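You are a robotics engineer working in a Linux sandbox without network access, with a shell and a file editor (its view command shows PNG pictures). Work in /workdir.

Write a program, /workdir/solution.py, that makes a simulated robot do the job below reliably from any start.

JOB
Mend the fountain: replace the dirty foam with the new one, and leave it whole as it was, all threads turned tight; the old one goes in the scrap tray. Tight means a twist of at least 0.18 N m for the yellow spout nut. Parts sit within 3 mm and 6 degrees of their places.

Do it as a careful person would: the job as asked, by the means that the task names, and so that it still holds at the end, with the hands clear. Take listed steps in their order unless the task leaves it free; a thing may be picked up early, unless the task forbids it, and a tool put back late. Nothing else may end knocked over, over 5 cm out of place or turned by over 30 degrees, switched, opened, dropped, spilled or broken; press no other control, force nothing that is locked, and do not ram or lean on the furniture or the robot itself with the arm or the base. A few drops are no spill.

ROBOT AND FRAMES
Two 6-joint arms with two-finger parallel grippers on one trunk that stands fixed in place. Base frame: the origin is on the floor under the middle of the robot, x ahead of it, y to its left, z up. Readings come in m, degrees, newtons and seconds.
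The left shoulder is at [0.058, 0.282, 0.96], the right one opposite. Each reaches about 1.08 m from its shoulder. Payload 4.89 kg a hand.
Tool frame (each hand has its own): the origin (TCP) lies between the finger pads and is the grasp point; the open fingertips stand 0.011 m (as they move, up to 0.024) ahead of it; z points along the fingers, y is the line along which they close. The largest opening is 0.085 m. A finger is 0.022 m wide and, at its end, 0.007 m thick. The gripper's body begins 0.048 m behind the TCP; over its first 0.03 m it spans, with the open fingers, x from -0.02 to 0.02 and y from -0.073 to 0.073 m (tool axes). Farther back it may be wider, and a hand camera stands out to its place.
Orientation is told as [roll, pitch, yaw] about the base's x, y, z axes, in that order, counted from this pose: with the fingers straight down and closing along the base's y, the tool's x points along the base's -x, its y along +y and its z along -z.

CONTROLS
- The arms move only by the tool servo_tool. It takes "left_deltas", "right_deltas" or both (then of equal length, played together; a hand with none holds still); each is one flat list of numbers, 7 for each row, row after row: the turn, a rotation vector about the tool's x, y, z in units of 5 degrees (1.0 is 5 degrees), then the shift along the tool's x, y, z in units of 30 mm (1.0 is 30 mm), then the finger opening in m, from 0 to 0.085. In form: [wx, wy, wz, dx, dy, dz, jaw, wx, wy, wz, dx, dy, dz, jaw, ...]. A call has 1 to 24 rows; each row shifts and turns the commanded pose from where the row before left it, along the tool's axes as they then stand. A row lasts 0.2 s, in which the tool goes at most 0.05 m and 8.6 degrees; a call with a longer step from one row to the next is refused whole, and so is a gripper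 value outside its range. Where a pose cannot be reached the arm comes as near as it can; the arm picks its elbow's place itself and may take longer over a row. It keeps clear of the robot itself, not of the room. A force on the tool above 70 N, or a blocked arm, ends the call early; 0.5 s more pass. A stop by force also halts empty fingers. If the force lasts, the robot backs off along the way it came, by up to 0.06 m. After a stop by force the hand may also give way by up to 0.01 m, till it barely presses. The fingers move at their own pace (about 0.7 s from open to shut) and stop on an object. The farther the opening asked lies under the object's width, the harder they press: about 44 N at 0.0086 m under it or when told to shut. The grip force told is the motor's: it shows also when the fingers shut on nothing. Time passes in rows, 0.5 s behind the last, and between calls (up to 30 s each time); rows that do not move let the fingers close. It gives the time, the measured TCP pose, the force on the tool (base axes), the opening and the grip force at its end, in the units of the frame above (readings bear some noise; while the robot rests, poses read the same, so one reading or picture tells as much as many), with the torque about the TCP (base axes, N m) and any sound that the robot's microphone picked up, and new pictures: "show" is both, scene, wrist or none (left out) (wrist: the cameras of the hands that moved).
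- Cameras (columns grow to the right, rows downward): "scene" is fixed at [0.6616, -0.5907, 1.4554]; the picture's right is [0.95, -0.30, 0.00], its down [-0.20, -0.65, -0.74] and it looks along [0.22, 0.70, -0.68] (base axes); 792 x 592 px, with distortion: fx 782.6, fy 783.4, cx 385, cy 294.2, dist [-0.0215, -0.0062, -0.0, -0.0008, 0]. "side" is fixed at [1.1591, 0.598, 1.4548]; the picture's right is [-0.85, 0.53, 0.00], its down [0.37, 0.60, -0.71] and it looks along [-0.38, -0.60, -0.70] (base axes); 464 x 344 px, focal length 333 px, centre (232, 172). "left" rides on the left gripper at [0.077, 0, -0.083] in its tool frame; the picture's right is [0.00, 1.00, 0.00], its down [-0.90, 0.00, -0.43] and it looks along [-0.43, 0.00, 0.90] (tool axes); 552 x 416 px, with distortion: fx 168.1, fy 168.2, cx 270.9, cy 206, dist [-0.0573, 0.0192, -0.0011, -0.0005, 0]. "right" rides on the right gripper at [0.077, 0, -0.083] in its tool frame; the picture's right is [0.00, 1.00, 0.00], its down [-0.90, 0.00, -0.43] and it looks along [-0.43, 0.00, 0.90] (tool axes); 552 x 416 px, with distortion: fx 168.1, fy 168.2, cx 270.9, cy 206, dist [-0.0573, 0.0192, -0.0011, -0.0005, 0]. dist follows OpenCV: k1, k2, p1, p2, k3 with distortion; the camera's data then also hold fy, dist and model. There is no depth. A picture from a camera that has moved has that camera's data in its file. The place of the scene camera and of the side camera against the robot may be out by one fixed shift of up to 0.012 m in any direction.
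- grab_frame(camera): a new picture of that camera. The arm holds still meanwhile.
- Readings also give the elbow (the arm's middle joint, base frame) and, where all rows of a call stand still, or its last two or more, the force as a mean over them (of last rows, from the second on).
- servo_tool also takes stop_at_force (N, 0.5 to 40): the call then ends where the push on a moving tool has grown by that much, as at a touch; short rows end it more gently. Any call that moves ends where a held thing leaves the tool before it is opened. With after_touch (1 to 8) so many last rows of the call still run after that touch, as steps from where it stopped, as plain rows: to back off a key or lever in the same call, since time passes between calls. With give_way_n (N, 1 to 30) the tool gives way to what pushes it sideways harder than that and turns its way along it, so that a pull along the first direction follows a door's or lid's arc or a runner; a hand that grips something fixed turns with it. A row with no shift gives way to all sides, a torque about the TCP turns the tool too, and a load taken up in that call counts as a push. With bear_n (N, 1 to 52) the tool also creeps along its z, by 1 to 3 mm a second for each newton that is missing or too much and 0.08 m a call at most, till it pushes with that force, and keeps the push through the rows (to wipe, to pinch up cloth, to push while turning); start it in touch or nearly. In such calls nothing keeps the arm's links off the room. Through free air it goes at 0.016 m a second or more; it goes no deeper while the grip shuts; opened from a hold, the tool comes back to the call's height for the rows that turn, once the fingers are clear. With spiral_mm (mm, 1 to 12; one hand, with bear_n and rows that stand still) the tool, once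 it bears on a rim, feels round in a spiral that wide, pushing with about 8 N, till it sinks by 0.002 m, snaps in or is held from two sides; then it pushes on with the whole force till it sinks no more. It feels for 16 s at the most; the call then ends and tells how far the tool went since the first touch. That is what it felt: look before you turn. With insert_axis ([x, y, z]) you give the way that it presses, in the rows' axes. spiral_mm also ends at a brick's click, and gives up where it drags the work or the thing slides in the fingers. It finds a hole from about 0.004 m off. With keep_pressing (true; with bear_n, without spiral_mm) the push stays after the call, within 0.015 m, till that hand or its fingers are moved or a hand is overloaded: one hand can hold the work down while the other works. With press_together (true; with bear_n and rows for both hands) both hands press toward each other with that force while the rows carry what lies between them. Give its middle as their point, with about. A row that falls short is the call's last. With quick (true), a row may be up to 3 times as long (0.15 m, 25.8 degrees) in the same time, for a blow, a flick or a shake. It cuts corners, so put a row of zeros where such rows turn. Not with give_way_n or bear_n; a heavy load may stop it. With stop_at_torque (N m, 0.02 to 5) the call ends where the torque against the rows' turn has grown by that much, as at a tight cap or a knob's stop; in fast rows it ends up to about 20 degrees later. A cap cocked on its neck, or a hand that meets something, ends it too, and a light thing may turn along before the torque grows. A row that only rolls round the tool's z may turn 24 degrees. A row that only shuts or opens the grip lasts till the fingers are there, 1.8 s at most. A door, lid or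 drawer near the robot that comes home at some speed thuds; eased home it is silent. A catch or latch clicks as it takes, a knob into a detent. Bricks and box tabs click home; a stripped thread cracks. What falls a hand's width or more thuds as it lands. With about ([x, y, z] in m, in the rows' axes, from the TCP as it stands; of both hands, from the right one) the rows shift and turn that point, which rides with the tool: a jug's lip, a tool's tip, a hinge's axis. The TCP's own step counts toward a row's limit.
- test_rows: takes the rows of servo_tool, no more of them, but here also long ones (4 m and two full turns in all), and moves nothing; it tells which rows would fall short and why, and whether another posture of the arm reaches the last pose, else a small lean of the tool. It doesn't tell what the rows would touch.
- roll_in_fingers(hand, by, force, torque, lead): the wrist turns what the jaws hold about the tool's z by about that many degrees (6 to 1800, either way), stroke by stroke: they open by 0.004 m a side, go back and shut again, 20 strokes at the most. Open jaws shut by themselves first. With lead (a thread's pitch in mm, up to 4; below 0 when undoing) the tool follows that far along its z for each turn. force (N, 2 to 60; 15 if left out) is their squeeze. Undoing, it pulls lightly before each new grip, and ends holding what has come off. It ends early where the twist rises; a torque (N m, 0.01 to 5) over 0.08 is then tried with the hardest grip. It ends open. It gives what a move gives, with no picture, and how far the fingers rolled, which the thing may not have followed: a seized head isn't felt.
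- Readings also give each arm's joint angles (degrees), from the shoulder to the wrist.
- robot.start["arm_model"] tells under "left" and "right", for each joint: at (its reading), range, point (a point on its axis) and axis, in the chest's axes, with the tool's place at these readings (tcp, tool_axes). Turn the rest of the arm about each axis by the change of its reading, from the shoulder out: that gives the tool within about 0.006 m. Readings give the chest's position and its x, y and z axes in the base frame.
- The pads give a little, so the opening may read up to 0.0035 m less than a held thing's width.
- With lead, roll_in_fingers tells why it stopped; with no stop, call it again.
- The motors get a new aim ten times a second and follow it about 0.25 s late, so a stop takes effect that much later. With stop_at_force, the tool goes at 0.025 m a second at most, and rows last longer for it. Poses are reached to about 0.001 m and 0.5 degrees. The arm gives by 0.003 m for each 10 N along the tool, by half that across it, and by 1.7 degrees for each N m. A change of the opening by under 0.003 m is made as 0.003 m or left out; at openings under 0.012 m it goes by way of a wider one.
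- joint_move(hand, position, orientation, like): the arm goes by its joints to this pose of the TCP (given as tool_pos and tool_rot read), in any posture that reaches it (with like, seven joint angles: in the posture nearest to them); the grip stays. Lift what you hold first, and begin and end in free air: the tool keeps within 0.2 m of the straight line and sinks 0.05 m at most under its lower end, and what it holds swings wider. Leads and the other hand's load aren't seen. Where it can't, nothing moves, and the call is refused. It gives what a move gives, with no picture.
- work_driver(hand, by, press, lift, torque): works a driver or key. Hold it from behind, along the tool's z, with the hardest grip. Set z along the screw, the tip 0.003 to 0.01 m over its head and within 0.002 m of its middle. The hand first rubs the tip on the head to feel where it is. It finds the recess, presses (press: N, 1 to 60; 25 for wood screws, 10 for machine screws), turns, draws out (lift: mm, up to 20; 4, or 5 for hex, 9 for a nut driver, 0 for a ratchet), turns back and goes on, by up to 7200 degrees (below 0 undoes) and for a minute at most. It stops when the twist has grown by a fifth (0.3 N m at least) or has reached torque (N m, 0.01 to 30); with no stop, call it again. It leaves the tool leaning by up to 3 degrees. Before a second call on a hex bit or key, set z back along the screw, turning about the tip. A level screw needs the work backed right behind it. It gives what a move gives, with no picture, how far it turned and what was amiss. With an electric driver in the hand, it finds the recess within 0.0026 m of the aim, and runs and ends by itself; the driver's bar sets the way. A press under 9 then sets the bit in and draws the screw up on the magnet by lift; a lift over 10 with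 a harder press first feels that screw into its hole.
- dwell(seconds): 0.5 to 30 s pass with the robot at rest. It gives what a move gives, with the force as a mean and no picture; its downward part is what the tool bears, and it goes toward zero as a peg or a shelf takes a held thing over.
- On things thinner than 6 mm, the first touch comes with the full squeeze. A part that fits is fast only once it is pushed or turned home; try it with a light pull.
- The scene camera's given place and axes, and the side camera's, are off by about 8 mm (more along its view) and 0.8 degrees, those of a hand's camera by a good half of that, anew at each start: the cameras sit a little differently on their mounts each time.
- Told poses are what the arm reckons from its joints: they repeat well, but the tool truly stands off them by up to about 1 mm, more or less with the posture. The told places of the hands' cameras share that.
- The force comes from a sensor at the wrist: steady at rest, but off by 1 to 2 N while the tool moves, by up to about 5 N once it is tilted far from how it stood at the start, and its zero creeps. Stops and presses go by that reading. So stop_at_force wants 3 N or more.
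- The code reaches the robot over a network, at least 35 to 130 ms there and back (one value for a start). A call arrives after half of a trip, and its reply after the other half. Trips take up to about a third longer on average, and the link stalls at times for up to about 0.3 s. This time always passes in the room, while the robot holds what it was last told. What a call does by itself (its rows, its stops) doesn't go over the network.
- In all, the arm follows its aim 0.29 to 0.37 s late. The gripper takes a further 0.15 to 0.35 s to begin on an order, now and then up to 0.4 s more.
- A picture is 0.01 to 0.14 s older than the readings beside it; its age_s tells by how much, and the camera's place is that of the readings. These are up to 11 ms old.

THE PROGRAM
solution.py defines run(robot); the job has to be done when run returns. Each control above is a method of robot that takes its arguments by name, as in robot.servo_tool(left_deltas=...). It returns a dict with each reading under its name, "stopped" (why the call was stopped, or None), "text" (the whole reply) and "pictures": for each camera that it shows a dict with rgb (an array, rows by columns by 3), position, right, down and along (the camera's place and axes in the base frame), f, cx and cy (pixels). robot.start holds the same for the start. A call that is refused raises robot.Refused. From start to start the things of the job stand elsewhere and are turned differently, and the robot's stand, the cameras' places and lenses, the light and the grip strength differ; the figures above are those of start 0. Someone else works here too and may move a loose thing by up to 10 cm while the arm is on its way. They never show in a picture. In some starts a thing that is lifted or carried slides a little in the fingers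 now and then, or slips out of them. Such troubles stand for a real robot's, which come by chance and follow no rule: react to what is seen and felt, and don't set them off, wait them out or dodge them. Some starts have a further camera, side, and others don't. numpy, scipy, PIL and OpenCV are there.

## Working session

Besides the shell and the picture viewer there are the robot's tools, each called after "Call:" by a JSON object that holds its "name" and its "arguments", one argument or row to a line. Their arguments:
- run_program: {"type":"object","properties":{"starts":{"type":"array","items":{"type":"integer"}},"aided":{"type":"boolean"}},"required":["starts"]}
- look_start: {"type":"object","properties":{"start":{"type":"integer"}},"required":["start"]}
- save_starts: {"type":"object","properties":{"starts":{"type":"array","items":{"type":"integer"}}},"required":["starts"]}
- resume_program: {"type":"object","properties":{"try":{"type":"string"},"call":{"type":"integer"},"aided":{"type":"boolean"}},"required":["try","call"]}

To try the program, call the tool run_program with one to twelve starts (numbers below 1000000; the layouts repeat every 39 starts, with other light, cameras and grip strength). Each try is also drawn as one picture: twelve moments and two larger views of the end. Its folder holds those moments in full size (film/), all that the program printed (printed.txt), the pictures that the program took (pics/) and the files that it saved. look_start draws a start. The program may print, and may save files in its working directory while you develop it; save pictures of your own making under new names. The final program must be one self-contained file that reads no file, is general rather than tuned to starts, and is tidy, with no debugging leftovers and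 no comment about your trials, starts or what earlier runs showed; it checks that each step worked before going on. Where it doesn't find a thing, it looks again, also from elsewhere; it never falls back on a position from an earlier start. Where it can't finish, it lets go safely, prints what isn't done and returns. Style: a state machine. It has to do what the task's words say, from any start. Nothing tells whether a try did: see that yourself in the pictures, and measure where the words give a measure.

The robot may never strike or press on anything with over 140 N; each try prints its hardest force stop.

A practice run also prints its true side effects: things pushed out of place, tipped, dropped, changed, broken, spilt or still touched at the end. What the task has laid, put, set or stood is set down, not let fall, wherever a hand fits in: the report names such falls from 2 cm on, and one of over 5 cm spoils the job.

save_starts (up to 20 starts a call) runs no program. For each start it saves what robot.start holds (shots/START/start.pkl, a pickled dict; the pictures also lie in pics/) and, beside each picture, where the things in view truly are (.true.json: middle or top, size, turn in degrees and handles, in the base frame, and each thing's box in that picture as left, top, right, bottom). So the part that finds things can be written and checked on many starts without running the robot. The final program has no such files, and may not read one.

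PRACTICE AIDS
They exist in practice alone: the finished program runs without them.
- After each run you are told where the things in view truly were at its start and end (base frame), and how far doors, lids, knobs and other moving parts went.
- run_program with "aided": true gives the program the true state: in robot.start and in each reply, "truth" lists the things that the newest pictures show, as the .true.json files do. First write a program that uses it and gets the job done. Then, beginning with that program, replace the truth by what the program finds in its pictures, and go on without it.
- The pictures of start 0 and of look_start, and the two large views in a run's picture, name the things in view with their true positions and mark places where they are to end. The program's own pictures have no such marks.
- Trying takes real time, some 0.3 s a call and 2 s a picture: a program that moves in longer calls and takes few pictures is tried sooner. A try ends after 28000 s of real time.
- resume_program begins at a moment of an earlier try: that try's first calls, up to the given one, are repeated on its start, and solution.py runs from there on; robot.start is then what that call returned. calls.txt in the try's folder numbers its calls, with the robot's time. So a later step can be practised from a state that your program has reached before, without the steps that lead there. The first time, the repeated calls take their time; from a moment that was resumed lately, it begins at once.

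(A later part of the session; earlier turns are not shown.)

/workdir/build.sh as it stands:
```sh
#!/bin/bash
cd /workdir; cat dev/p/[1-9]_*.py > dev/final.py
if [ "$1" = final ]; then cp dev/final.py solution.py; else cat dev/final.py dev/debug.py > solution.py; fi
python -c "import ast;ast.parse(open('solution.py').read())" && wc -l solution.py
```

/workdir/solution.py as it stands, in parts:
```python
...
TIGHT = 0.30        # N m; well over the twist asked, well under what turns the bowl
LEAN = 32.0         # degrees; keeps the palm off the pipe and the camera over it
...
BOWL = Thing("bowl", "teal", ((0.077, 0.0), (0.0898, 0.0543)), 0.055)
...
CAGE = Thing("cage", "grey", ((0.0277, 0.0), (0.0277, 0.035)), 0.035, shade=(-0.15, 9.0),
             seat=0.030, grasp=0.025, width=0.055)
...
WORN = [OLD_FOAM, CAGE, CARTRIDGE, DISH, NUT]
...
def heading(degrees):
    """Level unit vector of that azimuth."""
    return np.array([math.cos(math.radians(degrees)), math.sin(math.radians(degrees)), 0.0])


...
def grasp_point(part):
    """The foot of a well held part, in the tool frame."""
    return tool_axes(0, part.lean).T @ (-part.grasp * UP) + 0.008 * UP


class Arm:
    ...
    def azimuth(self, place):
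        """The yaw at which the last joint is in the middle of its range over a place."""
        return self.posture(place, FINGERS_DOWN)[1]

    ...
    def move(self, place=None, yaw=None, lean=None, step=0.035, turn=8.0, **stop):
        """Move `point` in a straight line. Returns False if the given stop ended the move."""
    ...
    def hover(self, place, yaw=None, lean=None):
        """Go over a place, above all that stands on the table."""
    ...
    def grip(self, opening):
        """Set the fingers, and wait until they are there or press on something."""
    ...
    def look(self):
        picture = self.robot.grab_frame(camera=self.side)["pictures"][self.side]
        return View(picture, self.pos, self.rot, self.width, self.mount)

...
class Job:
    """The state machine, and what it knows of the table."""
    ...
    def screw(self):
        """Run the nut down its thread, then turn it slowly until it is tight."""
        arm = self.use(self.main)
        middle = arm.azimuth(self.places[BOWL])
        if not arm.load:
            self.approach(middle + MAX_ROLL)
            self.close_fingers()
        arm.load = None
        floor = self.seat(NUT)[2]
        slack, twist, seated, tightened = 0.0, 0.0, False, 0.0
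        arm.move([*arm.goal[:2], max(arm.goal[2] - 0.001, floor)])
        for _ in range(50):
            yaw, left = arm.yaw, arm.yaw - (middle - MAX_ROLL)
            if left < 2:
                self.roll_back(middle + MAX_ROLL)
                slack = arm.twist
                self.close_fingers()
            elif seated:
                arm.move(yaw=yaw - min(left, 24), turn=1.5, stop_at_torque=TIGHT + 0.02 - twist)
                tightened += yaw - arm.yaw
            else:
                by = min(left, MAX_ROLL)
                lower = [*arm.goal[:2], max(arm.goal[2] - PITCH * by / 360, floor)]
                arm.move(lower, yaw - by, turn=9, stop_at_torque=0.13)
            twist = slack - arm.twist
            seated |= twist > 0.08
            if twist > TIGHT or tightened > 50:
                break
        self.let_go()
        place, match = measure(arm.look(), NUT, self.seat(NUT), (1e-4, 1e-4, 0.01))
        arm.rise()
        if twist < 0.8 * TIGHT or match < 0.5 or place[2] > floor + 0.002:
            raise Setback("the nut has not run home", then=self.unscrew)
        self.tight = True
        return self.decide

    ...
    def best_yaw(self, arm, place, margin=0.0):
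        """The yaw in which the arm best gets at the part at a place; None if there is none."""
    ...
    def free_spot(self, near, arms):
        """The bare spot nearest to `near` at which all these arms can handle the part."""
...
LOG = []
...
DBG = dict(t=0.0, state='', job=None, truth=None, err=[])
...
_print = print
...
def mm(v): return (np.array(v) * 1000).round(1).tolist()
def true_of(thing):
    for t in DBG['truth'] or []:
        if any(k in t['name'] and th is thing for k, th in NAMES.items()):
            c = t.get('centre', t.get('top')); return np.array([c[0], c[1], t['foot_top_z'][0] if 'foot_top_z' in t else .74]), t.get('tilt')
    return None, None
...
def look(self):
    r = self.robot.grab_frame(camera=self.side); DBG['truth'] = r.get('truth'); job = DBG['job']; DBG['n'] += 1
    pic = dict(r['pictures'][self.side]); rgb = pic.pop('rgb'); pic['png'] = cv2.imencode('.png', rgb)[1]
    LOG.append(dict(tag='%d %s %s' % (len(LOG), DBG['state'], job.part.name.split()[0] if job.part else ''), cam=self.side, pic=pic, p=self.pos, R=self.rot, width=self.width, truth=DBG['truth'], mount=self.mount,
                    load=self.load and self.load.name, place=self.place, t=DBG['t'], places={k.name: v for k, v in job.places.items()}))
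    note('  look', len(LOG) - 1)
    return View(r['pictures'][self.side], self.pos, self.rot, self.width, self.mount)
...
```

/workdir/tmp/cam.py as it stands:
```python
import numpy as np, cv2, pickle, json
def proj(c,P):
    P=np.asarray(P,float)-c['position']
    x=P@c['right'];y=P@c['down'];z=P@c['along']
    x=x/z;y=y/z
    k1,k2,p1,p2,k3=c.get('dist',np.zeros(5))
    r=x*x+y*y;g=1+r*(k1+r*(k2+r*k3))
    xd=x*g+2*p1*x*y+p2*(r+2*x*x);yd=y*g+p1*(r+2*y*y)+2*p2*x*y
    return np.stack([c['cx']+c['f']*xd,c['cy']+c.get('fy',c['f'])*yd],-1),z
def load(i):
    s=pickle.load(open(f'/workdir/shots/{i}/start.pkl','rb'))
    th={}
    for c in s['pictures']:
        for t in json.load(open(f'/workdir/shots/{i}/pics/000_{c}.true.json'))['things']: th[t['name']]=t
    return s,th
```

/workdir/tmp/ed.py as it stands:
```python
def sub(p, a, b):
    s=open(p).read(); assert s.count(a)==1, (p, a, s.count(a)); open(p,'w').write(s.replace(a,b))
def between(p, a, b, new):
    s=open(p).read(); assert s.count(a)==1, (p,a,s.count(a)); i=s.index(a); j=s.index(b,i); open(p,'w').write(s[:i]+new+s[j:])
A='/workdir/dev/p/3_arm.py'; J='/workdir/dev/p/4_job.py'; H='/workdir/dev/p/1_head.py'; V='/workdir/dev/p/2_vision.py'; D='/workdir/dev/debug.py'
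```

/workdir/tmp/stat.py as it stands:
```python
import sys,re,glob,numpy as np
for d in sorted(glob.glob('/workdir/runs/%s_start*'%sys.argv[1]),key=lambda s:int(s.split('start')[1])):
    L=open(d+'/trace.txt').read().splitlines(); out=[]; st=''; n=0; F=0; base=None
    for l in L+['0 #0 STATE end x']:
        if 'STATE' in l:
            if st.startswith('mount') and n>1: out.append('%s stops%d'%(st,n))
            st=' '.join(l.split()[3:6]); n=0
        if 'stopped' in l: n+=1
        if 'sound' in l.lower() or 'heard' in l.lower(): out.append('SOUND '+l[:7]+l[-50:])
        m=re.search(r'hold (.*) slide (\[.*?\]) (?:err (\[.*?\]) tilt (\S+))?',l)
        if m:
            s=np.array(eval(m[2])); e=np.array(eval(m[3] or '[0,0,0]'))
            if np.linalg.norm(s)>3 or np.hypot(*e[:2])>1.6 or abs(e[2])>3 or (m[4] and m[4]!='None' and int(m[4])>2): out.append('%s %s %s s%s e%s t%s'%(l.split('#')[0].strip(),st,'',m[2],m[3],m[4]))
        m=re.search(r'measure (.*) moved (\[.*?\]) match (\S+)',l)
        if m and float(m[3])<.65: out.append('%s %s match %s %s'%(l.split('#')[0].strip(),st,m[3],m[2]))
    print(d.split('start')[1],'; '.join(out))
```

View /workdir/tmp/a.png

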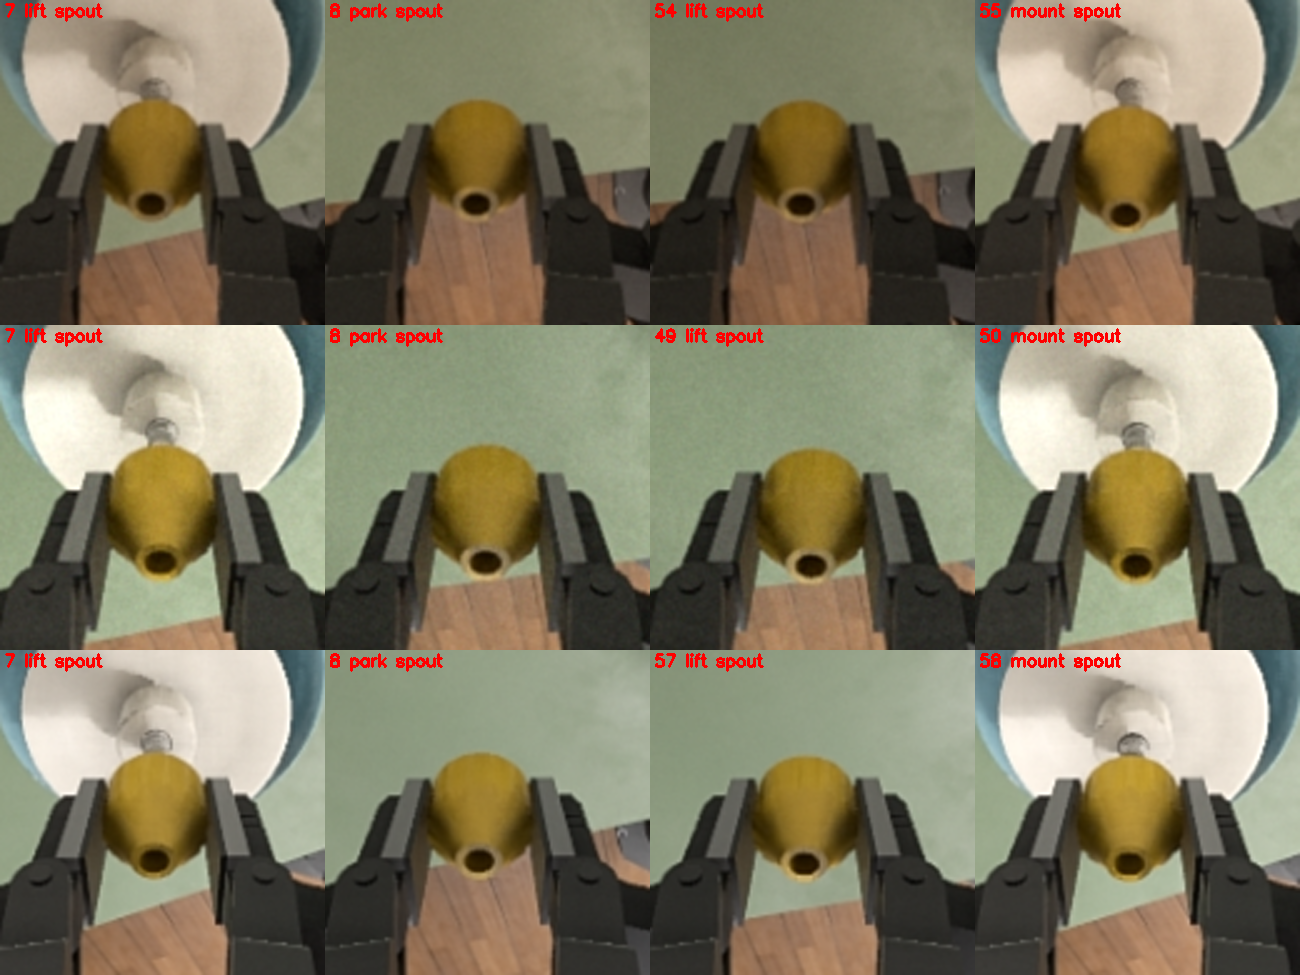

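```bash
cd /workdir && ./build.sh && cd tmp && python mock.py 0
```

```text
1131 solution.py
0 t535 299 D0.748 cpu1.2 l:spou(0.71 0.26) l:dish(0.76 0.36) l:cart(0.82 0.23) l:cage(0.91 0.30) l:dirt(0.76 -0.16) r:dirt(0.92 -0.16) The fountain is whole and tight, and the
```

Call:
{"name": "run_program", "arguments": {
  "starts": [17,18,20,21,22,23,25,26,27,28,29,30],
  "aided": true
}}

```text
start 17: the program ran to its end; ended at 828 s after 449 calls; force stops 0; side effects: none; picture: runs/017_start17/film.png
truly, at the start (base frame, m): dog fountain bowl middle [0.878, 0.185, 0.806], turned -42.0 degrees; new foam middle [0.803, -0.01, 0.754], turned -118.0 degrees; white strainer cage middle [0.878, 0.185, 0.787], turned -42.0 degrees; black carbon cartridge middle [0.878, 0.185, 0.816], turned -42.0 degrees; cream drinking dish middle [0.878, 0.185, 0.842], turned -42.0 degrees; yellow spout nut middle [0.878, 0.185, 0.872], turned -42.0 degrees; dirty foam middle [0.878, 0.185, 0.784], turned -42.0 degrees; scrap tray top [0.763, -0.151, 0.744], turned -124.0 degrees; scrap tray middle [0.763, -0.151, 0.75], turned -124.0 degrees
truly, at the end (base frame, m): dog fountain bowl middle [0.878, 0.185, 0.806], turned -42.0 degrees; new foam middle [0.878, 0.185, 0.784], turned -104.0 degrees; white strainer cage middle [0.878, 0.185, 0.787], turned -40.0 degrees; black carbon cartridge middle [0.879, 0.185, 0.816], turned -38.0 degrees; cream drinking dish middle [0.878, 0.185, 0.842], turned -39.0 degrees; yellow spout nut middle [0.878, 0.185, 0.872], turned 141.0 degrees; dirty foam middle [0.762, -0.149, 0.758], turned -57.0 degrees; scrap tray top [0.763, -0.151, 0.744], turned -124.0 degrees
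356 pick: the cartridge has been moved
587 screw: the nut has not run home
828 The fountain is whole and tight, and the dirty foam is in the tray.

start 18: the program ran to its end; ended at 572 s after 323 calls; force stops 0; side effects: none; picture: runs/017_start18/film.png
truly, at the start (base frame, m): dog fountain bowl middle [0.861, 0.168, 0.806], turned -70.0 degrees; new foam middle [0.662, 0.052, 0.754], turned 11.0 degrees; white strainer cage middle [0.861, 0.168, 0.787], turned -70.0 degrees; black carbon cartridge middle [0.861, 0.168, 0.816], turned -70.0 degrees; cream drinking dish middle [0.861, 0.168, 0.842], turned -70.0 degrees; yellow spout nut middle [0.861, 0.168, 0.872], turned -70.0 degrees; dirty foam middle [0.861, 0.168, 0.784], turned -70.0 degrees; scrap tray top [0.915, -0.06, 0.744], turned -90.0 degrees
truly, at the end (base frame, m): dog fountain bowl middle [0.861, 0.168, 0.806], turned -69.0 degrees; new foam middle [0.861, 0.168, 0.784], turned 24.0 degrees; white strainer cage middle [0.861, 0.167, 0.787], turned -69.0 degrees; black carbon cartridge middle [0.861, 0.167, 0.816], turned -69.0 degrees; cream drinking dish middle [0.861, 0.168, 0.842], turned -68.0 degrees; yellow spout nut middle [0.861, 0.168, 0.872], turned 30.0 degrees; dirty foam middle [0.916, -0.058, 0.758], turned -82.0 degrees; scrap tray top [0.915, -0.06, 0.744], turned -90.0 degrees
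572 The fountain is whole and tight, and the dirty foam is in the tray.

start 20: the program ran to its end; ended at 642 s after 370 calls; force stops 0; side effects: none; picture: runs/017_start20/film.png
truly, at the start (base frame, m): dog fountain bowl middle [0.855, 0.148, 0.806], turned -79.0 degrees; new foam middle [0.823, -0.074, 0.754], turned -72.0 degrees; white strainer cage middle [0.855, 0.148, 0.787], turned -79.0 degrees; black carbon cartridge middle [0.855, 0.148, 0.816], turned -79.0 degrees; cream drinking dish middle [0.855, 0.148, 0.842], turned -79.0 degrees; yellow spout nut middle [0.855, 0.148, 0.872], turned -79.0 degrees; dirty foam middle [0.855, 0.148, 0.784], turned -79.0 degrees; scrap tray top [0.915, -0.26, 0.744], turned -90.0 degrees
truly, at the end (base frame, m): dog fountain bowl middle [0.855, 0.148, 0.806], turned -79.0 degrees; new foam middle [0.855, 0.148, 0.784], turned -59.0 degrees; white strainer cage middle [0.855, 0.148, 0.787], turned -78.0 degrees; black carbon cartridge middle [0.855, 0.148, 0.816], turned -78.0 degrees; cream drinking dish middle [0.856, 0.148, 0.842], turned -77.0 degrees; yellow spout nut middle [0.855, 0.148, 0.872], turned 34.0 degrees; dirty foam middle [0.916, -0.258, 0.758], turned -96.0 degrees; scrap tray top [0.915, -0.26, 0.744], turned -90.0 degrees
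642 The fountain is whole and tight, and the dirty foam is in the tray.

start 21: the program ran to its end; ended at 638 s after 353 calls; force stops 0; side effects: none; picture: runs/017_start21/film.png
truly, at the start (base frame, m): dog fountain bowl middle [0.855, 0.071, 0.806], turned -151.0 degrees; new foam middle [0.676, -0.164, 0.754], turned -41.0 degrees; white strainer cage middle [0.855, 0.071, 0.787], turned -151.0 degrees; black carbon cartridge middle [0.855, 0.071, 0.816], turned -151.0 degrees; cream drinking dish middle [0.855, 0.071, 0.842], turned -151.0 degrees; yellow spout nut middle [0.855, 0.071, 0.872], turned -151.0 degrees; dirty foam middle [0.855, 0.071, 0.784], turned -151.0 degrees; scrap tray top [0.915, -0.21, 0.744], turned -90.0 degrees; scrap tray middle [0.915, -0.21, 0.75], turned -90.0 degrees
truly, at the end (base frame, m): dog fountain bowl middle [0.855, 0.071, 0.806], turned -152.0 degrees; new foam middle [0.854, 0.071, 0.784], turned -11.0 degrees; white strainer cage middle [0.855, 0.071, 0.787], turned -149.0 degrees; black carbon cartridge middle [0.854, 0.071, 0.816], turned -151.0 degrees; cream drinking dish middle [0.855, 0.071, 0.842], turned -151.0 degrees; yellow spout nut middle [0.855, 0.071, 0.872], turned -57.0 degrees; dirty foam middle [0.914, -0.211, 0.758], turned -171.0 degrees; scrap tray top [0.915, -0.21, 0.744], turned -90.0 degrees
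638 The fountain is whole and tight, and the dirty foam is in the tray.

start 22: the program ran to its end; ended at 636 s after 344 calls; force stops 0; side effects: none; picture: runs/017_start22/film.png
truly, at the start (base frame, m): dog fountain bowl middle [0.861, 0.27, 0.806], turned -88.0 degrees; new foam middle [0.832, 0.03, 0.754], turned 179.0 degrees; white strainer cage middle [0.861, 0.27, 0.787], turned -88.0 degrees; black carbon cartridge middle [0.861, 0.27, 0.816], turned -88.0 degrees; cream drinking dish middle [0.861, 0.27, 0.842], turned -88.0 degrees; yellow spout nut middle [0.861, 0.27, 0.872], turned -88.0 degrees; dirty foam middle [0.861, 0.27, 0.784], turned -88.0 degrees; scrap tray top [0.965, -0.11, 0.744], turned -90.0 degrees
truly, at the end (base frame, m): dog fountain bowl middle [0.86, 0.27, 0.806], turned -89.0 degrees; new foam middle [0.861, 0.27, 0.784], turned -170.0 degrees; white strainer cage middle [0.861, 0.27, 0.787], turned -88.0 degrees; black carbon cartridge middle [0.86, 0.269, 0.816], turned -88.0 degrees; cream drinking dish middle [0.861, 0.27, 0.842], turned -87.0 degrees; yellow spout nut middle [0.86, 0.27, 0.872], turned 1.0 degrees; dirty foam middle [0.963, -0.111, 0.758], turned -114.0 degrees; scrap tray top [0.965, -0.11, 0.744], turned -90.0 degrees
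636 The fountain is whole and tight, and the dirty foam is in the tray.

start 23: the program ran to its end; ended at 644 s after 360 calls; force stops 0; side effects: none; picture: runs/017_start23/film.png
truly, at the start (base frame, m): dog fountain bowl middle [0.843, 0.166, 0.806], turned -116.0 degrees; new foam middle [0.787, -0.014, 0.754], turned -132.0 degrees; white strainer cage middle [0.843, 0.166, 0.787], turned -116.0 degrees; cream drinking dish middle [0.843, 0.166, 0.842], turned -116.0 degrees; yellow spout nut middle [0.843, 0.166, 0.872], turned -116.0 degrees; dirty foam middle [0.843, 0.166, 0.784], turned -116.0 degrees; scrap tray top [0.915, -0.16, 0.744], turned -90.0 degrees
truly, at the end (base frame, m): dog fountain bowl middle [0.842, 0.167, 0.806], turned -115.0 degrees; new foam middle [0.841, 0.167, 0.784], turned -117.0 degrees; white strainer cage middle [0.842, 0.166, 0.787], turned -113.0 degrees; black carbon cartridge middle [0.842, 0.167, 0.816], turned -114.0 degrees; cream drinking dish middle [0.842, 0.167, 0.842], turned -115.0 degrees; yellow spout nut middle [0.842, 0.167, 0.872], turned -18.0 degrees; dirty foam middle [0.916, -0.159, 0.758], turned -136.0 degrees; scrap tray top [0.915, -0.16, 0.744], turned -90.0 degrees
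644 The fountain is whole and tight, and the dirty foam is in the tray.

start 25: the program ran to its end; ended at 658 s after 351 calls; force stops 0; side effects: none; picture: runs/017_start25/film.png
truly, at the start (base frame, m): dog fountain bowl middle [0.909, 0.166, 0.806], turned -139.0 degrees; new foam middle [0.849, -0.076, 0.754], turned -79.0 degrees; white strainer cage middle [0.909, 0.166, 0.787], turned -139.0 degrees; cream drinking dish middle [0.909, 0.166, 0.842], turned -139.0 degrees; yellow spout nut middle [0.909, 0.166, 0.872], turned -139.0 degrees; dirty foam middle [0.909, 0.166, 0.784], turned -139.0 degrees; scrap tray top [0.965, -0.11, 0.744], turned -90.0 degrees
truly, at the end (base frame, m): dog fountain bowl middle [0.909, 0.166, 0.806], turned -139.0 degrees; new foam middle [0.909, 0.166, 0.784], turned -69.0 degrees; white strainer cage middle [0.909, 0.166, 0.787], turned -141.0 degrees; black carbon cartridge middle [0.909, 0.166, 0.816], turned -139.0 degrees; cream drinking dish middle [0.91, 0.166, 0.842], turned -138.0 degrees; yellow spout nut middle [0.909, 0.166, 0.872], turned -40.0 degrees; dirty foam middle [0.966, -0.109, 0.758], turned -159.0 degrees; scrap tray top [0.965, -0.11, 0.744], turned -90.0 degrees
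658 The fountain is whole and tight, and the dirty foam is in the tray.

start 26: the program ran to its end; ended at 634 s after 366 calls; force stops 0; side effects: none; picture: runs/017_start26/film.png
truly, at the start (base frame, m): dog fountain bowl middle [0.904, 0.195, 0.806], turned -139.0 degrees; new foam middle [0.863, -0.039, 0.754], turned 55.0 degrees; white strainer cage middle [0.904, 0.195, 0.787], turned -139.0 degrees; cream drinking dish middle [0.904, 0.195, 0.842], turned -139.0 degrees; yellow spout nut middle [0.904, 0.195, 0.872], turned -139.0 degrees; dirty foam middle [0.904, 0.195, 0.784], turned -139.0 degrees; scrap tray top [0.965, -0.11, 0.744], turned -90.0 degrees
truly, at the end (base frame, m): dog fountain bowl middle [0.903, 0.194, 0.806], turned -140.0 degrees; new foam middle [0.902, 0.194, 0.784], turned 73.0 degrees; white strainer cage middle [0.903, 0.194, 0.787], turned -139.0 degrees; black carbon cartridge middle [0.903, 0.194, 0.816], turned -139.0 degrees; cream drinking dish middle [0.903, 0.194, 0.842], turned -139.0 degrees; yellow spout nut middle [0.903, 0.194, 0.872], turned -41.0 degrees; dirty foam middle [0.964, -0.114, 0.758], turned -158.0 degrees; scrap tray top [0.965, -0.11, 0.744], turned -90.0 degrees
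634 The fountain is whole and tight, and the dirty foam is in the tray.

start 27: the program ran to its end; ended at 872 s after 457 calls; force stops 0; side effects: none; picture: runs/017_start27/film.png
truly, at the start (base frame, m): dog fountain bowl middle [0.79, 0.04, 0.806], turned -127.0 degrees; new foam middle [0.765, -0.218, 0.754], turned -100.0 degrees; white strainer cage middle [0.79, 0.04, 0.787], turned -127.0 degrees; black carbon cartridge middle [0.79, 0.04, 0.816], turned -127.0 degrees; cream drinking dish middle [0.79, 0.04, 0.842], turned -127.0 degrees; yellow spout nut middle [0.79, 0.04, 0.872], turned -127.0 degrees; dirty foam middle [0.79, 0.04, 0.784], turned -127.0 degrees; scrap tray top [0.915, -0.26, 0.744], turned -90.0 degrees; scrap tray middle [0.915, -0.26, 0.75], turned -90.0 degrees
truly, at the end (base frame, m): dog fountain bowl middle [0.791, 0.04, 0.806], turned -127.0 degrees; new foam middle [0.791, 0.04, 0.784], turned -80.0 degrees; white strainer cage middle [0.791, 0.04, 0.787], turned -125.0 degrees; black carbon cartridge middle [0.791, 0.04, 0.816], turned -118.0 degrees; cream drinking dish middle [0.791, 0.04, 0.842], turned -124.0 degrees; yellow spout nut middle [0.791, 0.04, 0.872], turned 66.0 degrees; dirty foam middle [0.917, -0.261, 0.758], turned -143.0 degrees; scrap tray top [0.915, -0.26, 0.744], turned -90.0 degrees
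635 screw: the nut has not run home
872 The fountain is whole and tight, and the dirty foam is in the tray.

start 28: the program ran to its end; ended at 638 s after 365 calls; force stops 0; side effects: none; picture: runs/017_start28/film.png
truly, at the start (base frame, m): dog fountain bowl middle [0.896, 0.285, 0.806], turned -57.0 degrees; new foam middle [0.841, 0.106, 0.754], turned 59.0 degrees; white strainer cage middle [0.896, 0.285, 0.787], turned -57.0 degrees; black carbon cartridge middle [0.896, 0.285, 0.816], turned -57.0 degrees; cream drinking dish middle [0.896, 0.285, 0.842], turned -57.0 degrees; yellow spout nut middle [0.896, 0.285, 0.872], turned -57.0 degrees; dirty foam middle [0.896, 0.285, 0.784], turned -57.0 degrees; scrap tray top [0.965, -0.06, 0.744], turned -90.0 degrees
truly, at the end (base frame, m): dog fountain bowl middle [0.895, 0.285, 0.806], turned -57.0 degrees; new foam middle [0.895, 0.285, 0.784], turned 75.0 degrees; white strainer cage middle [0.895, 0.285, 0.787], turned -58.0 degrees; black carbon cartridge middle [0.895, 0.285, 0.816], turned -59.0 degrees; cream drinking dish middle [0.896, 0.285, 0.842], turned -69.0 degrees; yellow spout nut middle [0.895, 0.285, 0.872], turned 49.0 degrees; dirty foam middle [0.966, -0.06, 0.758], turned -86.0 degrees; scrap tray top [0.965, -0.06, 0.744], turned -90.0 degrees
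160 park: the left arm stopped: stopped in row 5 (left hand): the held thing left the tool; the commanded pose is now the measured one
434 lift: the left arm stopped: stopped in row 8 (left hand): the held thing left the tool; the commanded pose is now the measured one
481 pick: the spout nut has been moved
638 The fountain is whole and tight, and the dirty foam is in the tray.

start 29: the program ran to its end; ended at 596 s after 340 calls; force stops 0; side effects: none; picture: runs/017_start29/film.png
truly, at the start (base frame, m): dog fountain bowl middle [0.863, 0.168, 0.806], turned -73.0 degrees; new foam middle [0.94, -0.005, 0.754], turned -16.0 degrees; white strainer cage middle [0.863, 0.168, 0.787], turned -73.0 degrees; black carbon cartridge middle [0.863, 0.168, 0.816], turned -73.0 degrees; cream drinking dish middle [0.863, 0.168, 0.842], turned -73.0 degrees; yellow spout nut middle [0.863, 0.168, 0.872], turned -73.0 degrees; dirty foam middle [0.863, 0.168, 0.784], turned -73.0 degrees; scrap tray top [0.834, -0.139, 0.744], turned 84.0 degrees; scrap tray middle [0.834, -0.139, 0.75], turned 84.0 degrees
truly, at the end (base frame, m): dog fountain bowl middle [0.863, 0.168, 0.806], turned -73.0 degrees; new foam middle [0.863, 0.167, 0.784], turned -3.0 degrees; white strainer cage middle [0.863, 0.168, 0.787], turned -71.0 degrees; black carbon cartridge middle [0.863, 0.167, 0.816], turned -71.0 degrees; cream drinking dish middle [0.863, 0.168, 0.842], turned -70.0 degrees; yellow spout nut middle [0.863, 0.168, 0.872], turned 22.0 degrees; dirty foam middle [0.833, -0.137, 0.758], turned -89.0 degrees; scrap tray top [0.834, -0.139, 0.744], turned 84.0 degrees
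596 The fountain is whole and tight, and the dirty foam is in the tray.

start 30: the program ran to its end; ended at 604 s after 342 calls; force stops 0; side effects: none; picture: runs/017_start30/film.png
truly, at the start (base frame, m): dog fountain bowl middle [0.892, 0.181, 0.806], turned -124.0 degrees; new foam middle [0.676, 0.015, 0.754], turned 113.0 degrees; white strainer cage middle [0.892, 0.181, 0.787], turned -124.0 degrees; black carbon cartridge middle [0.892, 0.181, 0.816], turned -124.0 degrees; cream drinking dish middle [0.892, 0.181, 0.842], turned -124.0 degrees; yellow spout nut middle [0.892, 0.181, 0.872], turned -124.0 degrees; dirty foam middle [0.892, 0.181, 0.784], turned -124.0 degrees; scrap tray top [0.811, -0.103, 0.744], turned 88.0 degrees; scrap tray middle [0.811, -0.103, 0.75], turned 88.0 degrees
truly, at the end (base frame, m): dog fountain bowl middle [0.892, 0.18, 0.806], turned -124.0 degrees; new foam middle [0.892, 0.18, 0.784], turned 130.0 degrees; white strainer cage middle [0.892, 0.181, 0.787], turned -123.0 degrees; black carbon cartridge middle [0.892, 0.18, 0.816], turned -123.0 degrees; cream drinking dish middle [0.892, 0.18, 0.842], turned -123.0 degrees; yellow spout nut middle [0.892, 0.18, 0.872], turned -40.0 degrees; dirty foam middle [0.81, -0.102, 0.758], turned -139.0 degrees; scrap tray top [0.811, -0.103, 0.744], turned 88.0 degrees
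256 pick: the left arm stopped: stopped in row 1 (left hand): the held thing left the tool; the commanded pose is now the measured one
604 The fountain is whole and tight, and the dirty foam is in the tray.
```

```bash
cd /workdir; python tmp/stat.py 017 | sed -E 's/[0-9.]+ (lift|scrap) dirty foam  s[^;]*;//g'; f(){ awk -v a=$2 -v b=$3 '$1>=a && $1<=b' runs/017_start$1/trace.txt | sed -E 's/ +/ /g; s/stopped in row//; s/\(left hand\): the//' | cut -c1-130; echo; }; f 17 572 588; f 27 622 636; f 28 152 185; f 28 430 442; f 30 251 258
```

```text
17 260.8 scrap dirty foam match 0.62 [-0.7, 0.4, -1.1]
18 301.7 mount new foam match 0.57 [-0.0, 0.2, -0.3]
20 mount cage left stops4; mount spout nut stops3
21    363.3 mount new foam match 0.60 [0.6, 0.2, 0.7]; mount new foam stops2; mount cage left stops3
22  307.8 scrap dirty foam  s[0.4, -2.4, 0.2] e[-0.6, 1.5, 0.0] t0
23    mount spout nut stops3
25    377.1 mount new foam match 0.50 [0.1, 0.4, 0.8]; mount cage left stops2
26   mount dish left stops6
27     365.3 mount new foam match 0.56 [-0.3, 0.2, -0.1]; mount spout nut stops3
28 130.4 lift spout nut  s[-0.4, 0.1, 0.0] e[-1.5, 0.6, 0.0] t0; 134.0 park spout nut  s[-1.6, -0.2, -0.0] e[-2.9, 0.7, -3.6] t0; 255.8 park dirty foam  s[0.3, -0.0, 0.2] e[-0.6, 0.1, 3.1] t1;    344.9 mount new foam match 0.63 [0.1, -0.0, -0.3]; mount dish left stops3
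29 315.5 mount new foam match 0.60 [-0.0, 0.1, 1.8]; mount dish left stops3
30 332.7 mount new foam match 0.55 [0.0, -0.2, 0.9]; 418.6 lift dish left  s[-0.9, 0.6, -0.6] e[-1.5, -0.8, 0.3] t0; mount dish left stops3
 572.4 #321 . l at [878.5, 185.1, 857.0] yaw -72.9 F [-0.4, -0.6, 0.6] Tz -0.26 w 0.0308 29.6  3  torque grew by the amount 
 573.4 #322 . l at [878.5, 185.1, 857.0] yaw -73.4 F [-0.8, -0.4, 0.4] Tz -0.25 w 0.0308 28.7  3  torque grew by the amount 
 574.4 #323 . l at [878.4, 185.1, 857.0] yaw -73.9 F [-0.5, -0.5, 0.4] Tz -0.27 w 0.0308 29.7  3  torque grew by the amount 
 575.4 #324 . l at [878.4, 185.2, 857.0] yaw -74.3 F [-0.7, -0.2, 0.3] Tz -0.26 w 0.0308 29.7  3  torque grew by the amount 
 576.3 #325 . l at [878.4, 185.2, 857.0] yaw -74.9 F [-0.7, -0.5, 0.3] Tz -0.26 w 0.0308 30.0  3  torque grew by the amount 
 577.3 #326 . l at [878.4, 185.2, 857.0] yaw -75.5 F [-0.5, -0.1, 0.5] Tz -0.28 w 0.0308 29.4  3  torque grew by the amount 
 578.3 #327 . l at [878.4, 185.2, 857.0] yaw -76.1 F [-0.7, -0.6, 0.7] Tz -0.28 w 0.0308 29.6  3  torque grew by the amount 
 579.4 #328 . l at [878.4, 185.3, 857.0] yaw -76.7 F [0.7, -0.1, 0.3] Tz -0.29 w 0.0308 29.0  3  torque grew by the amount 
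 580.4 #329 . l at [878.3, 185.2, 857.0] yaw -77.1 F [0.0, -0.2, 0.2] Tz -0.27 w 0.0308 29.4  3  torque grew by the amount 
 581.3 #330 . l at [878.3, 185.3, 857.0] yaw -77.8 F [-1.3, -0.2, 1.2] Tz -0.27 w 0.0308 29.2  3  torque grew by the amount 
 582.3 #331 . l at [878.3, 185.3, 857.0] yaw -78.3 F [-0.6, -0.2, 0.8] Tz -0.26 w 0.0308 29.0  3  torque grew by the amount 
 583.3 #332 . l at [878.3, 185.3, 857.0] yaw -78.9 F [-0.5, -0.5, 0.5] Tz -0.24 w 0.0308 29.6  3  torque grew by the amount 
 584.4 #333 . l at [878.3, 185.4, 857.0] yaw -79.6 F [0.2, -0.2, 0.1] Tz -0.22 w 0.0308 28.7  3  torque grew by the amount 
 585.7 #334 . l at [878.3, 185.4, 857.0] yaw -79.0 F [-0.4, -0.4, 0.2] Tz 0.02 w 0.0456 0.1 
 585.7 #335 look 54
 585.7 #335 measure spout nut moved [0.2, -0.0, 0.2] match 0.98
 587.1 #336 . l at [878.3, 185.2, 894.0] yaw -79.0 F [-0.7, -0.3, 0.0] Tz -0.03 w 0.0456 0.1 
 587.1 #336 PRINT screw: the nut has not run home
 587.1 #336 STATE unscrew spout nut left

 622.6 #337 . l at [790.9, 41.1, 857.3] yaw -85.8 F [1.5, 0.3, -0.9] Tz -0.23 w 0.0308 24.3  3  torque grew by the amount 
 623.6 #338 . l at [790.8, 41.2, 857.3] yaw -86.2 F [0.2, 0.1, -0.9] Tz -0.23 w 0.0308 23.4  3  torque grew by the amount 
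 624.6 #339 . l at [790.8, 41.1, 857.3] yaw -86.6 F [1.2, -0.1, -0.6] Tz -0.21 w 0.0308 23.8  3  torque grew by the amount 
 625.6 #340 . l at [790.7, 41.2, 857.3] yaw -87.1 F [0.6, -0.1, -1.0] Tz -0.22 w 0.0308 22.8  3  torque grew by the amount 
 626.6 #341 . l at [790.6, 41.4, 857.3] yaw -87.3 F [1.2, 0.8, -0.3] Tz -0.2 w 0.0308 23.7  3  torque grew by the amount 
 627.6 #342 . l at [790.7, 41.6, 857.3] yaw -87.6 F [1.2, -0.4, -1.1] Tz -0.18 w 0.0304 22.2  3  torque grew by the amount 
 628.7 #343 . l at [790.9, 42.0, 857.4] yaw -88.2 F [0.3, -0.1, -0.8] Tz -0.18 w 0.0304 22.4  3  torque grew by the amount 
 630.8 #344 . l at [791.0, 42.2, 857.4] yaw -93.8 F [1.1, 0.6, -1.4] Tz -0.18 w 0.0297 26.7  6  torque grew by the amount 
 631.8 #345 . l at [791.0, 42.1, 857.4] yaw -94.2 F [0.4, -0.5, 0.0] Tz -0.19 w 0.0297 26.2  3  torque grew by the amount 
 633.2 #346 . l at [791.0, 42.1, 857.4] yaw -93.5 F [0.3, -0.2, -0.1] Tz 0.0 w 0.046 0.1 
 633.2 #347 look 56
 633.2 #347 measure spout nut moved [-0.2, -0.1, -0.0] match 0.83
 634.7 #348 . l at [790.4, 42.4, 893.8] yaw -93.6 F [0.8, -0.1, -0.7] Tz -0.01 w 0.046 0.0 
 634.7 #348 PRINT screw: the nut has not run home
 634.7 #348 STATE unscrew spout nut left

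 153.4 #78 . l at [895.1, 284.6, 827.5] yaw 154.6 F [-0.7, -0.7, -0.3] Tz 0.1 w 0.0524 0.0 
 154.9 #79 . l at [895.4, 284.7, 827.6] yaw 154.6 F [-0.5, -0.4, 0.4] Tz 0.09 w 0.0308 36.4 
 154.9 #79 STATE lift dish left
 158.4 #80 . l at [895.2, 284.8, 894.2] yaw 154.6 F [-1.5, -0.8, -2.7] Tz 0.12 w 0.0308 36.7 
 158.4 #81 look 11
 158.4 #81 measure dish moved [-0.7, -0.0, -1.2] match 1.00
 158.4 #81 hold dish slide [-0.9, 0.3, -0.6] err [-0.9, 0.0, 0.2] tilt 0
 158.4 #81 STATE park dish left
 160.0 #82 . l at [892.8, 418.6, 895.2] yaw 163.9 F [-1.0, -0.8, -0.9] Tz 0.1 w 0.0203 0.1  5  held thing left the tool; 
 160.0 #82 PRINT park: the left arm stopped:  5  held thing left the tool; the commanded pose is now the measured one
 160.0 #82 STATE take_stock dish left
 161.5 #83 . l at [892.7, 419.1, 895.3] yaw 164.0 F [-1.5, -1.1, -1.2] Tz 0.13 w 0.0464 0.1 
 161.5 #83 STATE search dish left
 162.8 #84 . l at [892.7, 419.1, 895.4] yaw 164.0 F [-1.4, -1.0, -0.9] Tz 0.13 w 0.0851 0.1 
 162.8 #85 look 12
 162.8 #85 locate bowl [894.9, 284.9, 739.9] err [-0.1, -0.1, -0.1] tilt 0
 162.8 #85 locate scrap tray [966.1, -58.9, 740.0] err [1.1, 1.1, 0.0] tilt None
 162.8 #85 locate dish None 
 162.8 #85 locate dish [888.8, 429.4, 740.0] err [-0.2, 0.4, 0.0] tilt 0
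 162.8 #85 STATE pick cartridge left
 164.9 #86 . l at [894.8, 285.0, 893.6] yaw 155.1 F [-1.5, 0.0, -0.9] Tz 0.08 w 0.0732 0.1 
 166.2 #87 . l at [895.5, 284.5, 894.4] yaw 154.6 F [-1.1, 0.0, -1.0] Tz 0.04 w 0.0732 0.1 
 166.2 #88 look 13
 166.2 #88 locate bowl [895.0, 284.8, 739.9] err [-0.0, -0.2, -0.1] tilt 0
 166.2 #88 locate cartridge [894.8, 283.9, 804.9] err [-0.2, -0.1, -0.1] tilt 0
 167.5 #89 . l at [895.5, 284.7, 894.5] yaw 154.7 F [-1.1, 0.1, -0.8] Tz 0.05 w 0.0732 0.0 
 168.6 #90 . l at [894.7, 285.0, 893.3] yaw 154.7 F [-1.0, -0.2, -0.8] Tz 0.06 w 0.0732 0.2 
 172.9 #91 . l at [894.8, 285.3, 804.3] yaw 154.7 F [-0.9, -0.6, -0.9] Tz 0.1 w 0.0732 0.0 
 175.0 #92 . l at [894.8, 285.2, 805.6] yaw 154.6 F [-0.8, -0.9, 1.7] Tz 0.1 w 0.0503 36.1 
 175.0 #92 STATE lift cartridge left
 179.3 #93 . l at [894.6, 285.3, 893.8] yaw 154.6 F [-1.7, -0.2, -1.6] Tz 0.07 w 0.0503 35.5 
 179.3 #94 look 14
 179.3 #94 measure cartridge moved [0.2, -0.4, -1.4] match 0.98
 179.3 #94 hold cartridge slide [0.7, 0.5, 0.5] err [0.2, -0.5, 0.8] tilt 0
 179.3 #94 STATE park cartridge left
 182.2 #95 . l at [799.9, 570.6, 893.1] yaw 176.7 F [-1.2, -1.0, -1.3] Tz 0.1 w 0.0496 34.0 
 183.5 #96 . l at [799.9, 569.2, 894.2] yaw 176.7 F [-1.4, -0.5, -1.3] Tz 0.05 w 0.0496 33.9 
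 183.5 #97 look 15
 183.5 #97 measure cartridge moved [-0.4, 0.6, -2.1] match 0.98
 183.5 #97 hold cartridge slide [0.7, -0.1, 0.5] err [0.0, -0.2, 1.2] tilt 0

 430.1 #248 . l at [888.3, 429.1, 740.0] yaw 150.0 F [-0.9, 0.0, -1.0] Tz 0.09 w 0.0524 0.1 
 431.6 #249 . l at [888.3, 429.2, 740.1] yaw 149.5 F [-0.7, -0.6, 0.1] Tz 0.08 w 0.0315 36.9 
 431.6 #249 STATE lift dish left
 433.6 #250 . l at [887.8, 429.7, 880.2] yaw 149.5 F [-1.2, 0.4, -1.1] Tz 0.03 w 0.0203 0.1  8  held thing left the tool; 
 433.6 #250 PRINT lift: the left arm stopped:  8  held thing left the tool; the commanded pose is now the measured one
 433.6 #250 STATE take_stock dish left
 434.8 #251 . l at [887.8, 429.8, 880.1] yaw 149.5 F [-1.3, 0.2, -0.9] Tz 0.06 w 0.0464 0.1 
 436.1 #252 . l at [887.7, 429.7, 894.2] yaw 149.5 F [-1.2, -0.4, -2.1] Tz 0.1 w 0.0464 0.1 
 436.1 #252 STATE search dish left
 437.8 #253 . l at [887.7, 429.8, 894.2] yaw 149.5 F [-1.3, -0.4, -1.7] Tz 0.1 w 0.0851 0.0 
 437.8 #254 look 48
 437.8 #254 locate bowl [895.2, 285.0, 739.9] err [0.2, -0.0, -0.1] tilt 0
 437.8 #254 locate scrap tray [965.7, -59.3, 740.0] err [0.7, 0.7, 0.0] tilt None
 437.8 #254 locate dish None 
 437.8 #254 locate dish [888.2, 436.0, 740.0] err [0.2, -0.0, 0.0] tilt 0
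 437.8 #254 STATE pick dish left
 439.6 #255 . l at [888.1, 436.2, 893.6] yaw 165.7 F [-1.0, -1.2, -1.2] Tz 0.13 w 0.0524 0.1 
 439.6 #256 look 49
 439.6 #256 locate dish [887.9, 435.8, 740.0] err [-0.1, -0.2, 0.0] tilt 0
 441.4 #257 . l at [888.0, 436.2, 784.7] yaw 165.6 F [-1.5, -0.7, -1.0] Tz 0.12 w 0.0524 0.0 
 441.4 #258 look 50
 441.4 #258 locate dish [887.4, 435.6, 740.0] err [-0.6, -0.4, 0.0] tilt 0

 251.0 #134 . l at [892.5, 181.4, 769.6] yaw 147.5 F [-2.4, -2.8, -0.4] Tz 0.3 w 0.046 0.0 
 252.3 #135 . l at [892.0, 181.0, 770.1] yaw 147.6 F [-4.3, -4.5, 0.6] Tz 0.29 w 0.0365 2.0 
 253.7 #136 . l at [893.0, 181.3, 770.0] yaw 147.6 F [-2.6, -3.0, -0.4] Tz 0.3 w 0.046 0.0 
 255.0 #137 . l at [892.5, 180.7, 770.4] yaw 147.6 F [-3.7, -4.2, 0.7] Tz 0.29 w 0.0384 0.6 
 255.6 #138 . l at [892.6, 180.7, 770.3] yaw 147.6 F [-3.8, -4.2, 0.4] Tz 0.29 w 0.0384 0.7  1  held thing left the tool; 
 255.6 #138 PRINT pick: the left arm stopped:  1  held thing left the tool; the commanded pose is now the measured one
 255.6 #138 STATE take_stock dirty foam left
 257.1 #139 . l at [892.6, 180.7, 770.3] yaw 147.6 F [-2.9, -2.8, -0.9] Tz 0.31 w 0.0562 0.1 
```

```bash
cd /workdir/tmp && python - <<'EOF'
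from ed import *
sub(J,"stop_at_torque=TIGHT + 0.02 - twist)","stop_at_torque=max(TIGHT - twist, 0.12))")
sub(J,"slack, twist, seated, tightened = 0.0, 0.0, False, 0.0","slack = twist = peak = tightened = 0.0\n        seated = False")
sub(J,'''            if twist > TIGHT or tightened > 50:''','''            peak = max(peak, twist)
            if peak > TIGHT or tightened > 50:''')
sub(J,"if twist < 0.8 * TIGHT or","if peak < 0.8 * TIGHT or")
EOF
cd /workdir; cat > dev/exp2.py <<'EOF'

def park(self):
    arm, part = self.arm, self.part
    if 'rng' not in DBG:
        DBG['rng'] = np.random.default_rng(int(abs(self.robot.start['left_tool_pos'][0] * 1e4 + self.robot.start['right_tool_pos'][1] * 1e5)))
        DBG['last'] = WORN[DBG['rng'].integers(5)]
    rng = DBG['rng']; d = heading(rng.uniform(0, 360))
    if part is DBG['last']:
        spot = self.places[BOWL] + d * rng.uniform(0.004, 0.07)
    else:
        spot = self.free_spot(self.places[BOWL] + [-0.05, 0.2 * self.main.sign, 0.0], [arm])
        arm.hover(spot - 0.05 * d, self.best_yaw(arm, spot))
    arm.hover(spot - 0.05 * d * (part is not DBG['last']))
    arm.load = None; arm.jaw = part.width + 0.02
    if part is DBG['last']: arm.grip(arm.jaw)
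    else:
        try: arm.move(arm.goal + 0.1 * d, step=0.025)
        except Setback: pass
    self.robot.dwell(seconds=2)
    arm.jaw = 0.085; arm.look(); t, tilt = true_of(part)
    _print(part.name, 'bowl' if part is DBG['last'] else 'table', None if t is None else mm(t - (spot if part is not DBG['last'] else self.places[BOWL])), tilt)
    self.places[part] = spot if t is None else t
    if part is not DBG['last'] and tilt is not None and tilt < 5: return self.decide
    c = self.places[part]; arm.point = grasp_point(CAGE)
    for roll, lean in ((155, LEAN), (90, 0), (-90, 0), (0, 0)):
        arm.hover(c, arm.azimuth(c) + roll * arm.sign, lean); arm.look(); LOG[-1]['tag'] = 'drop ' + part.name
    return None if part is DBG['last'] else self.decide
Job.park = park; Job.scrap = park
EOF
./build.sh; cat dev/exp2.py >> solution.py
```

```text
1133 solution.py
```

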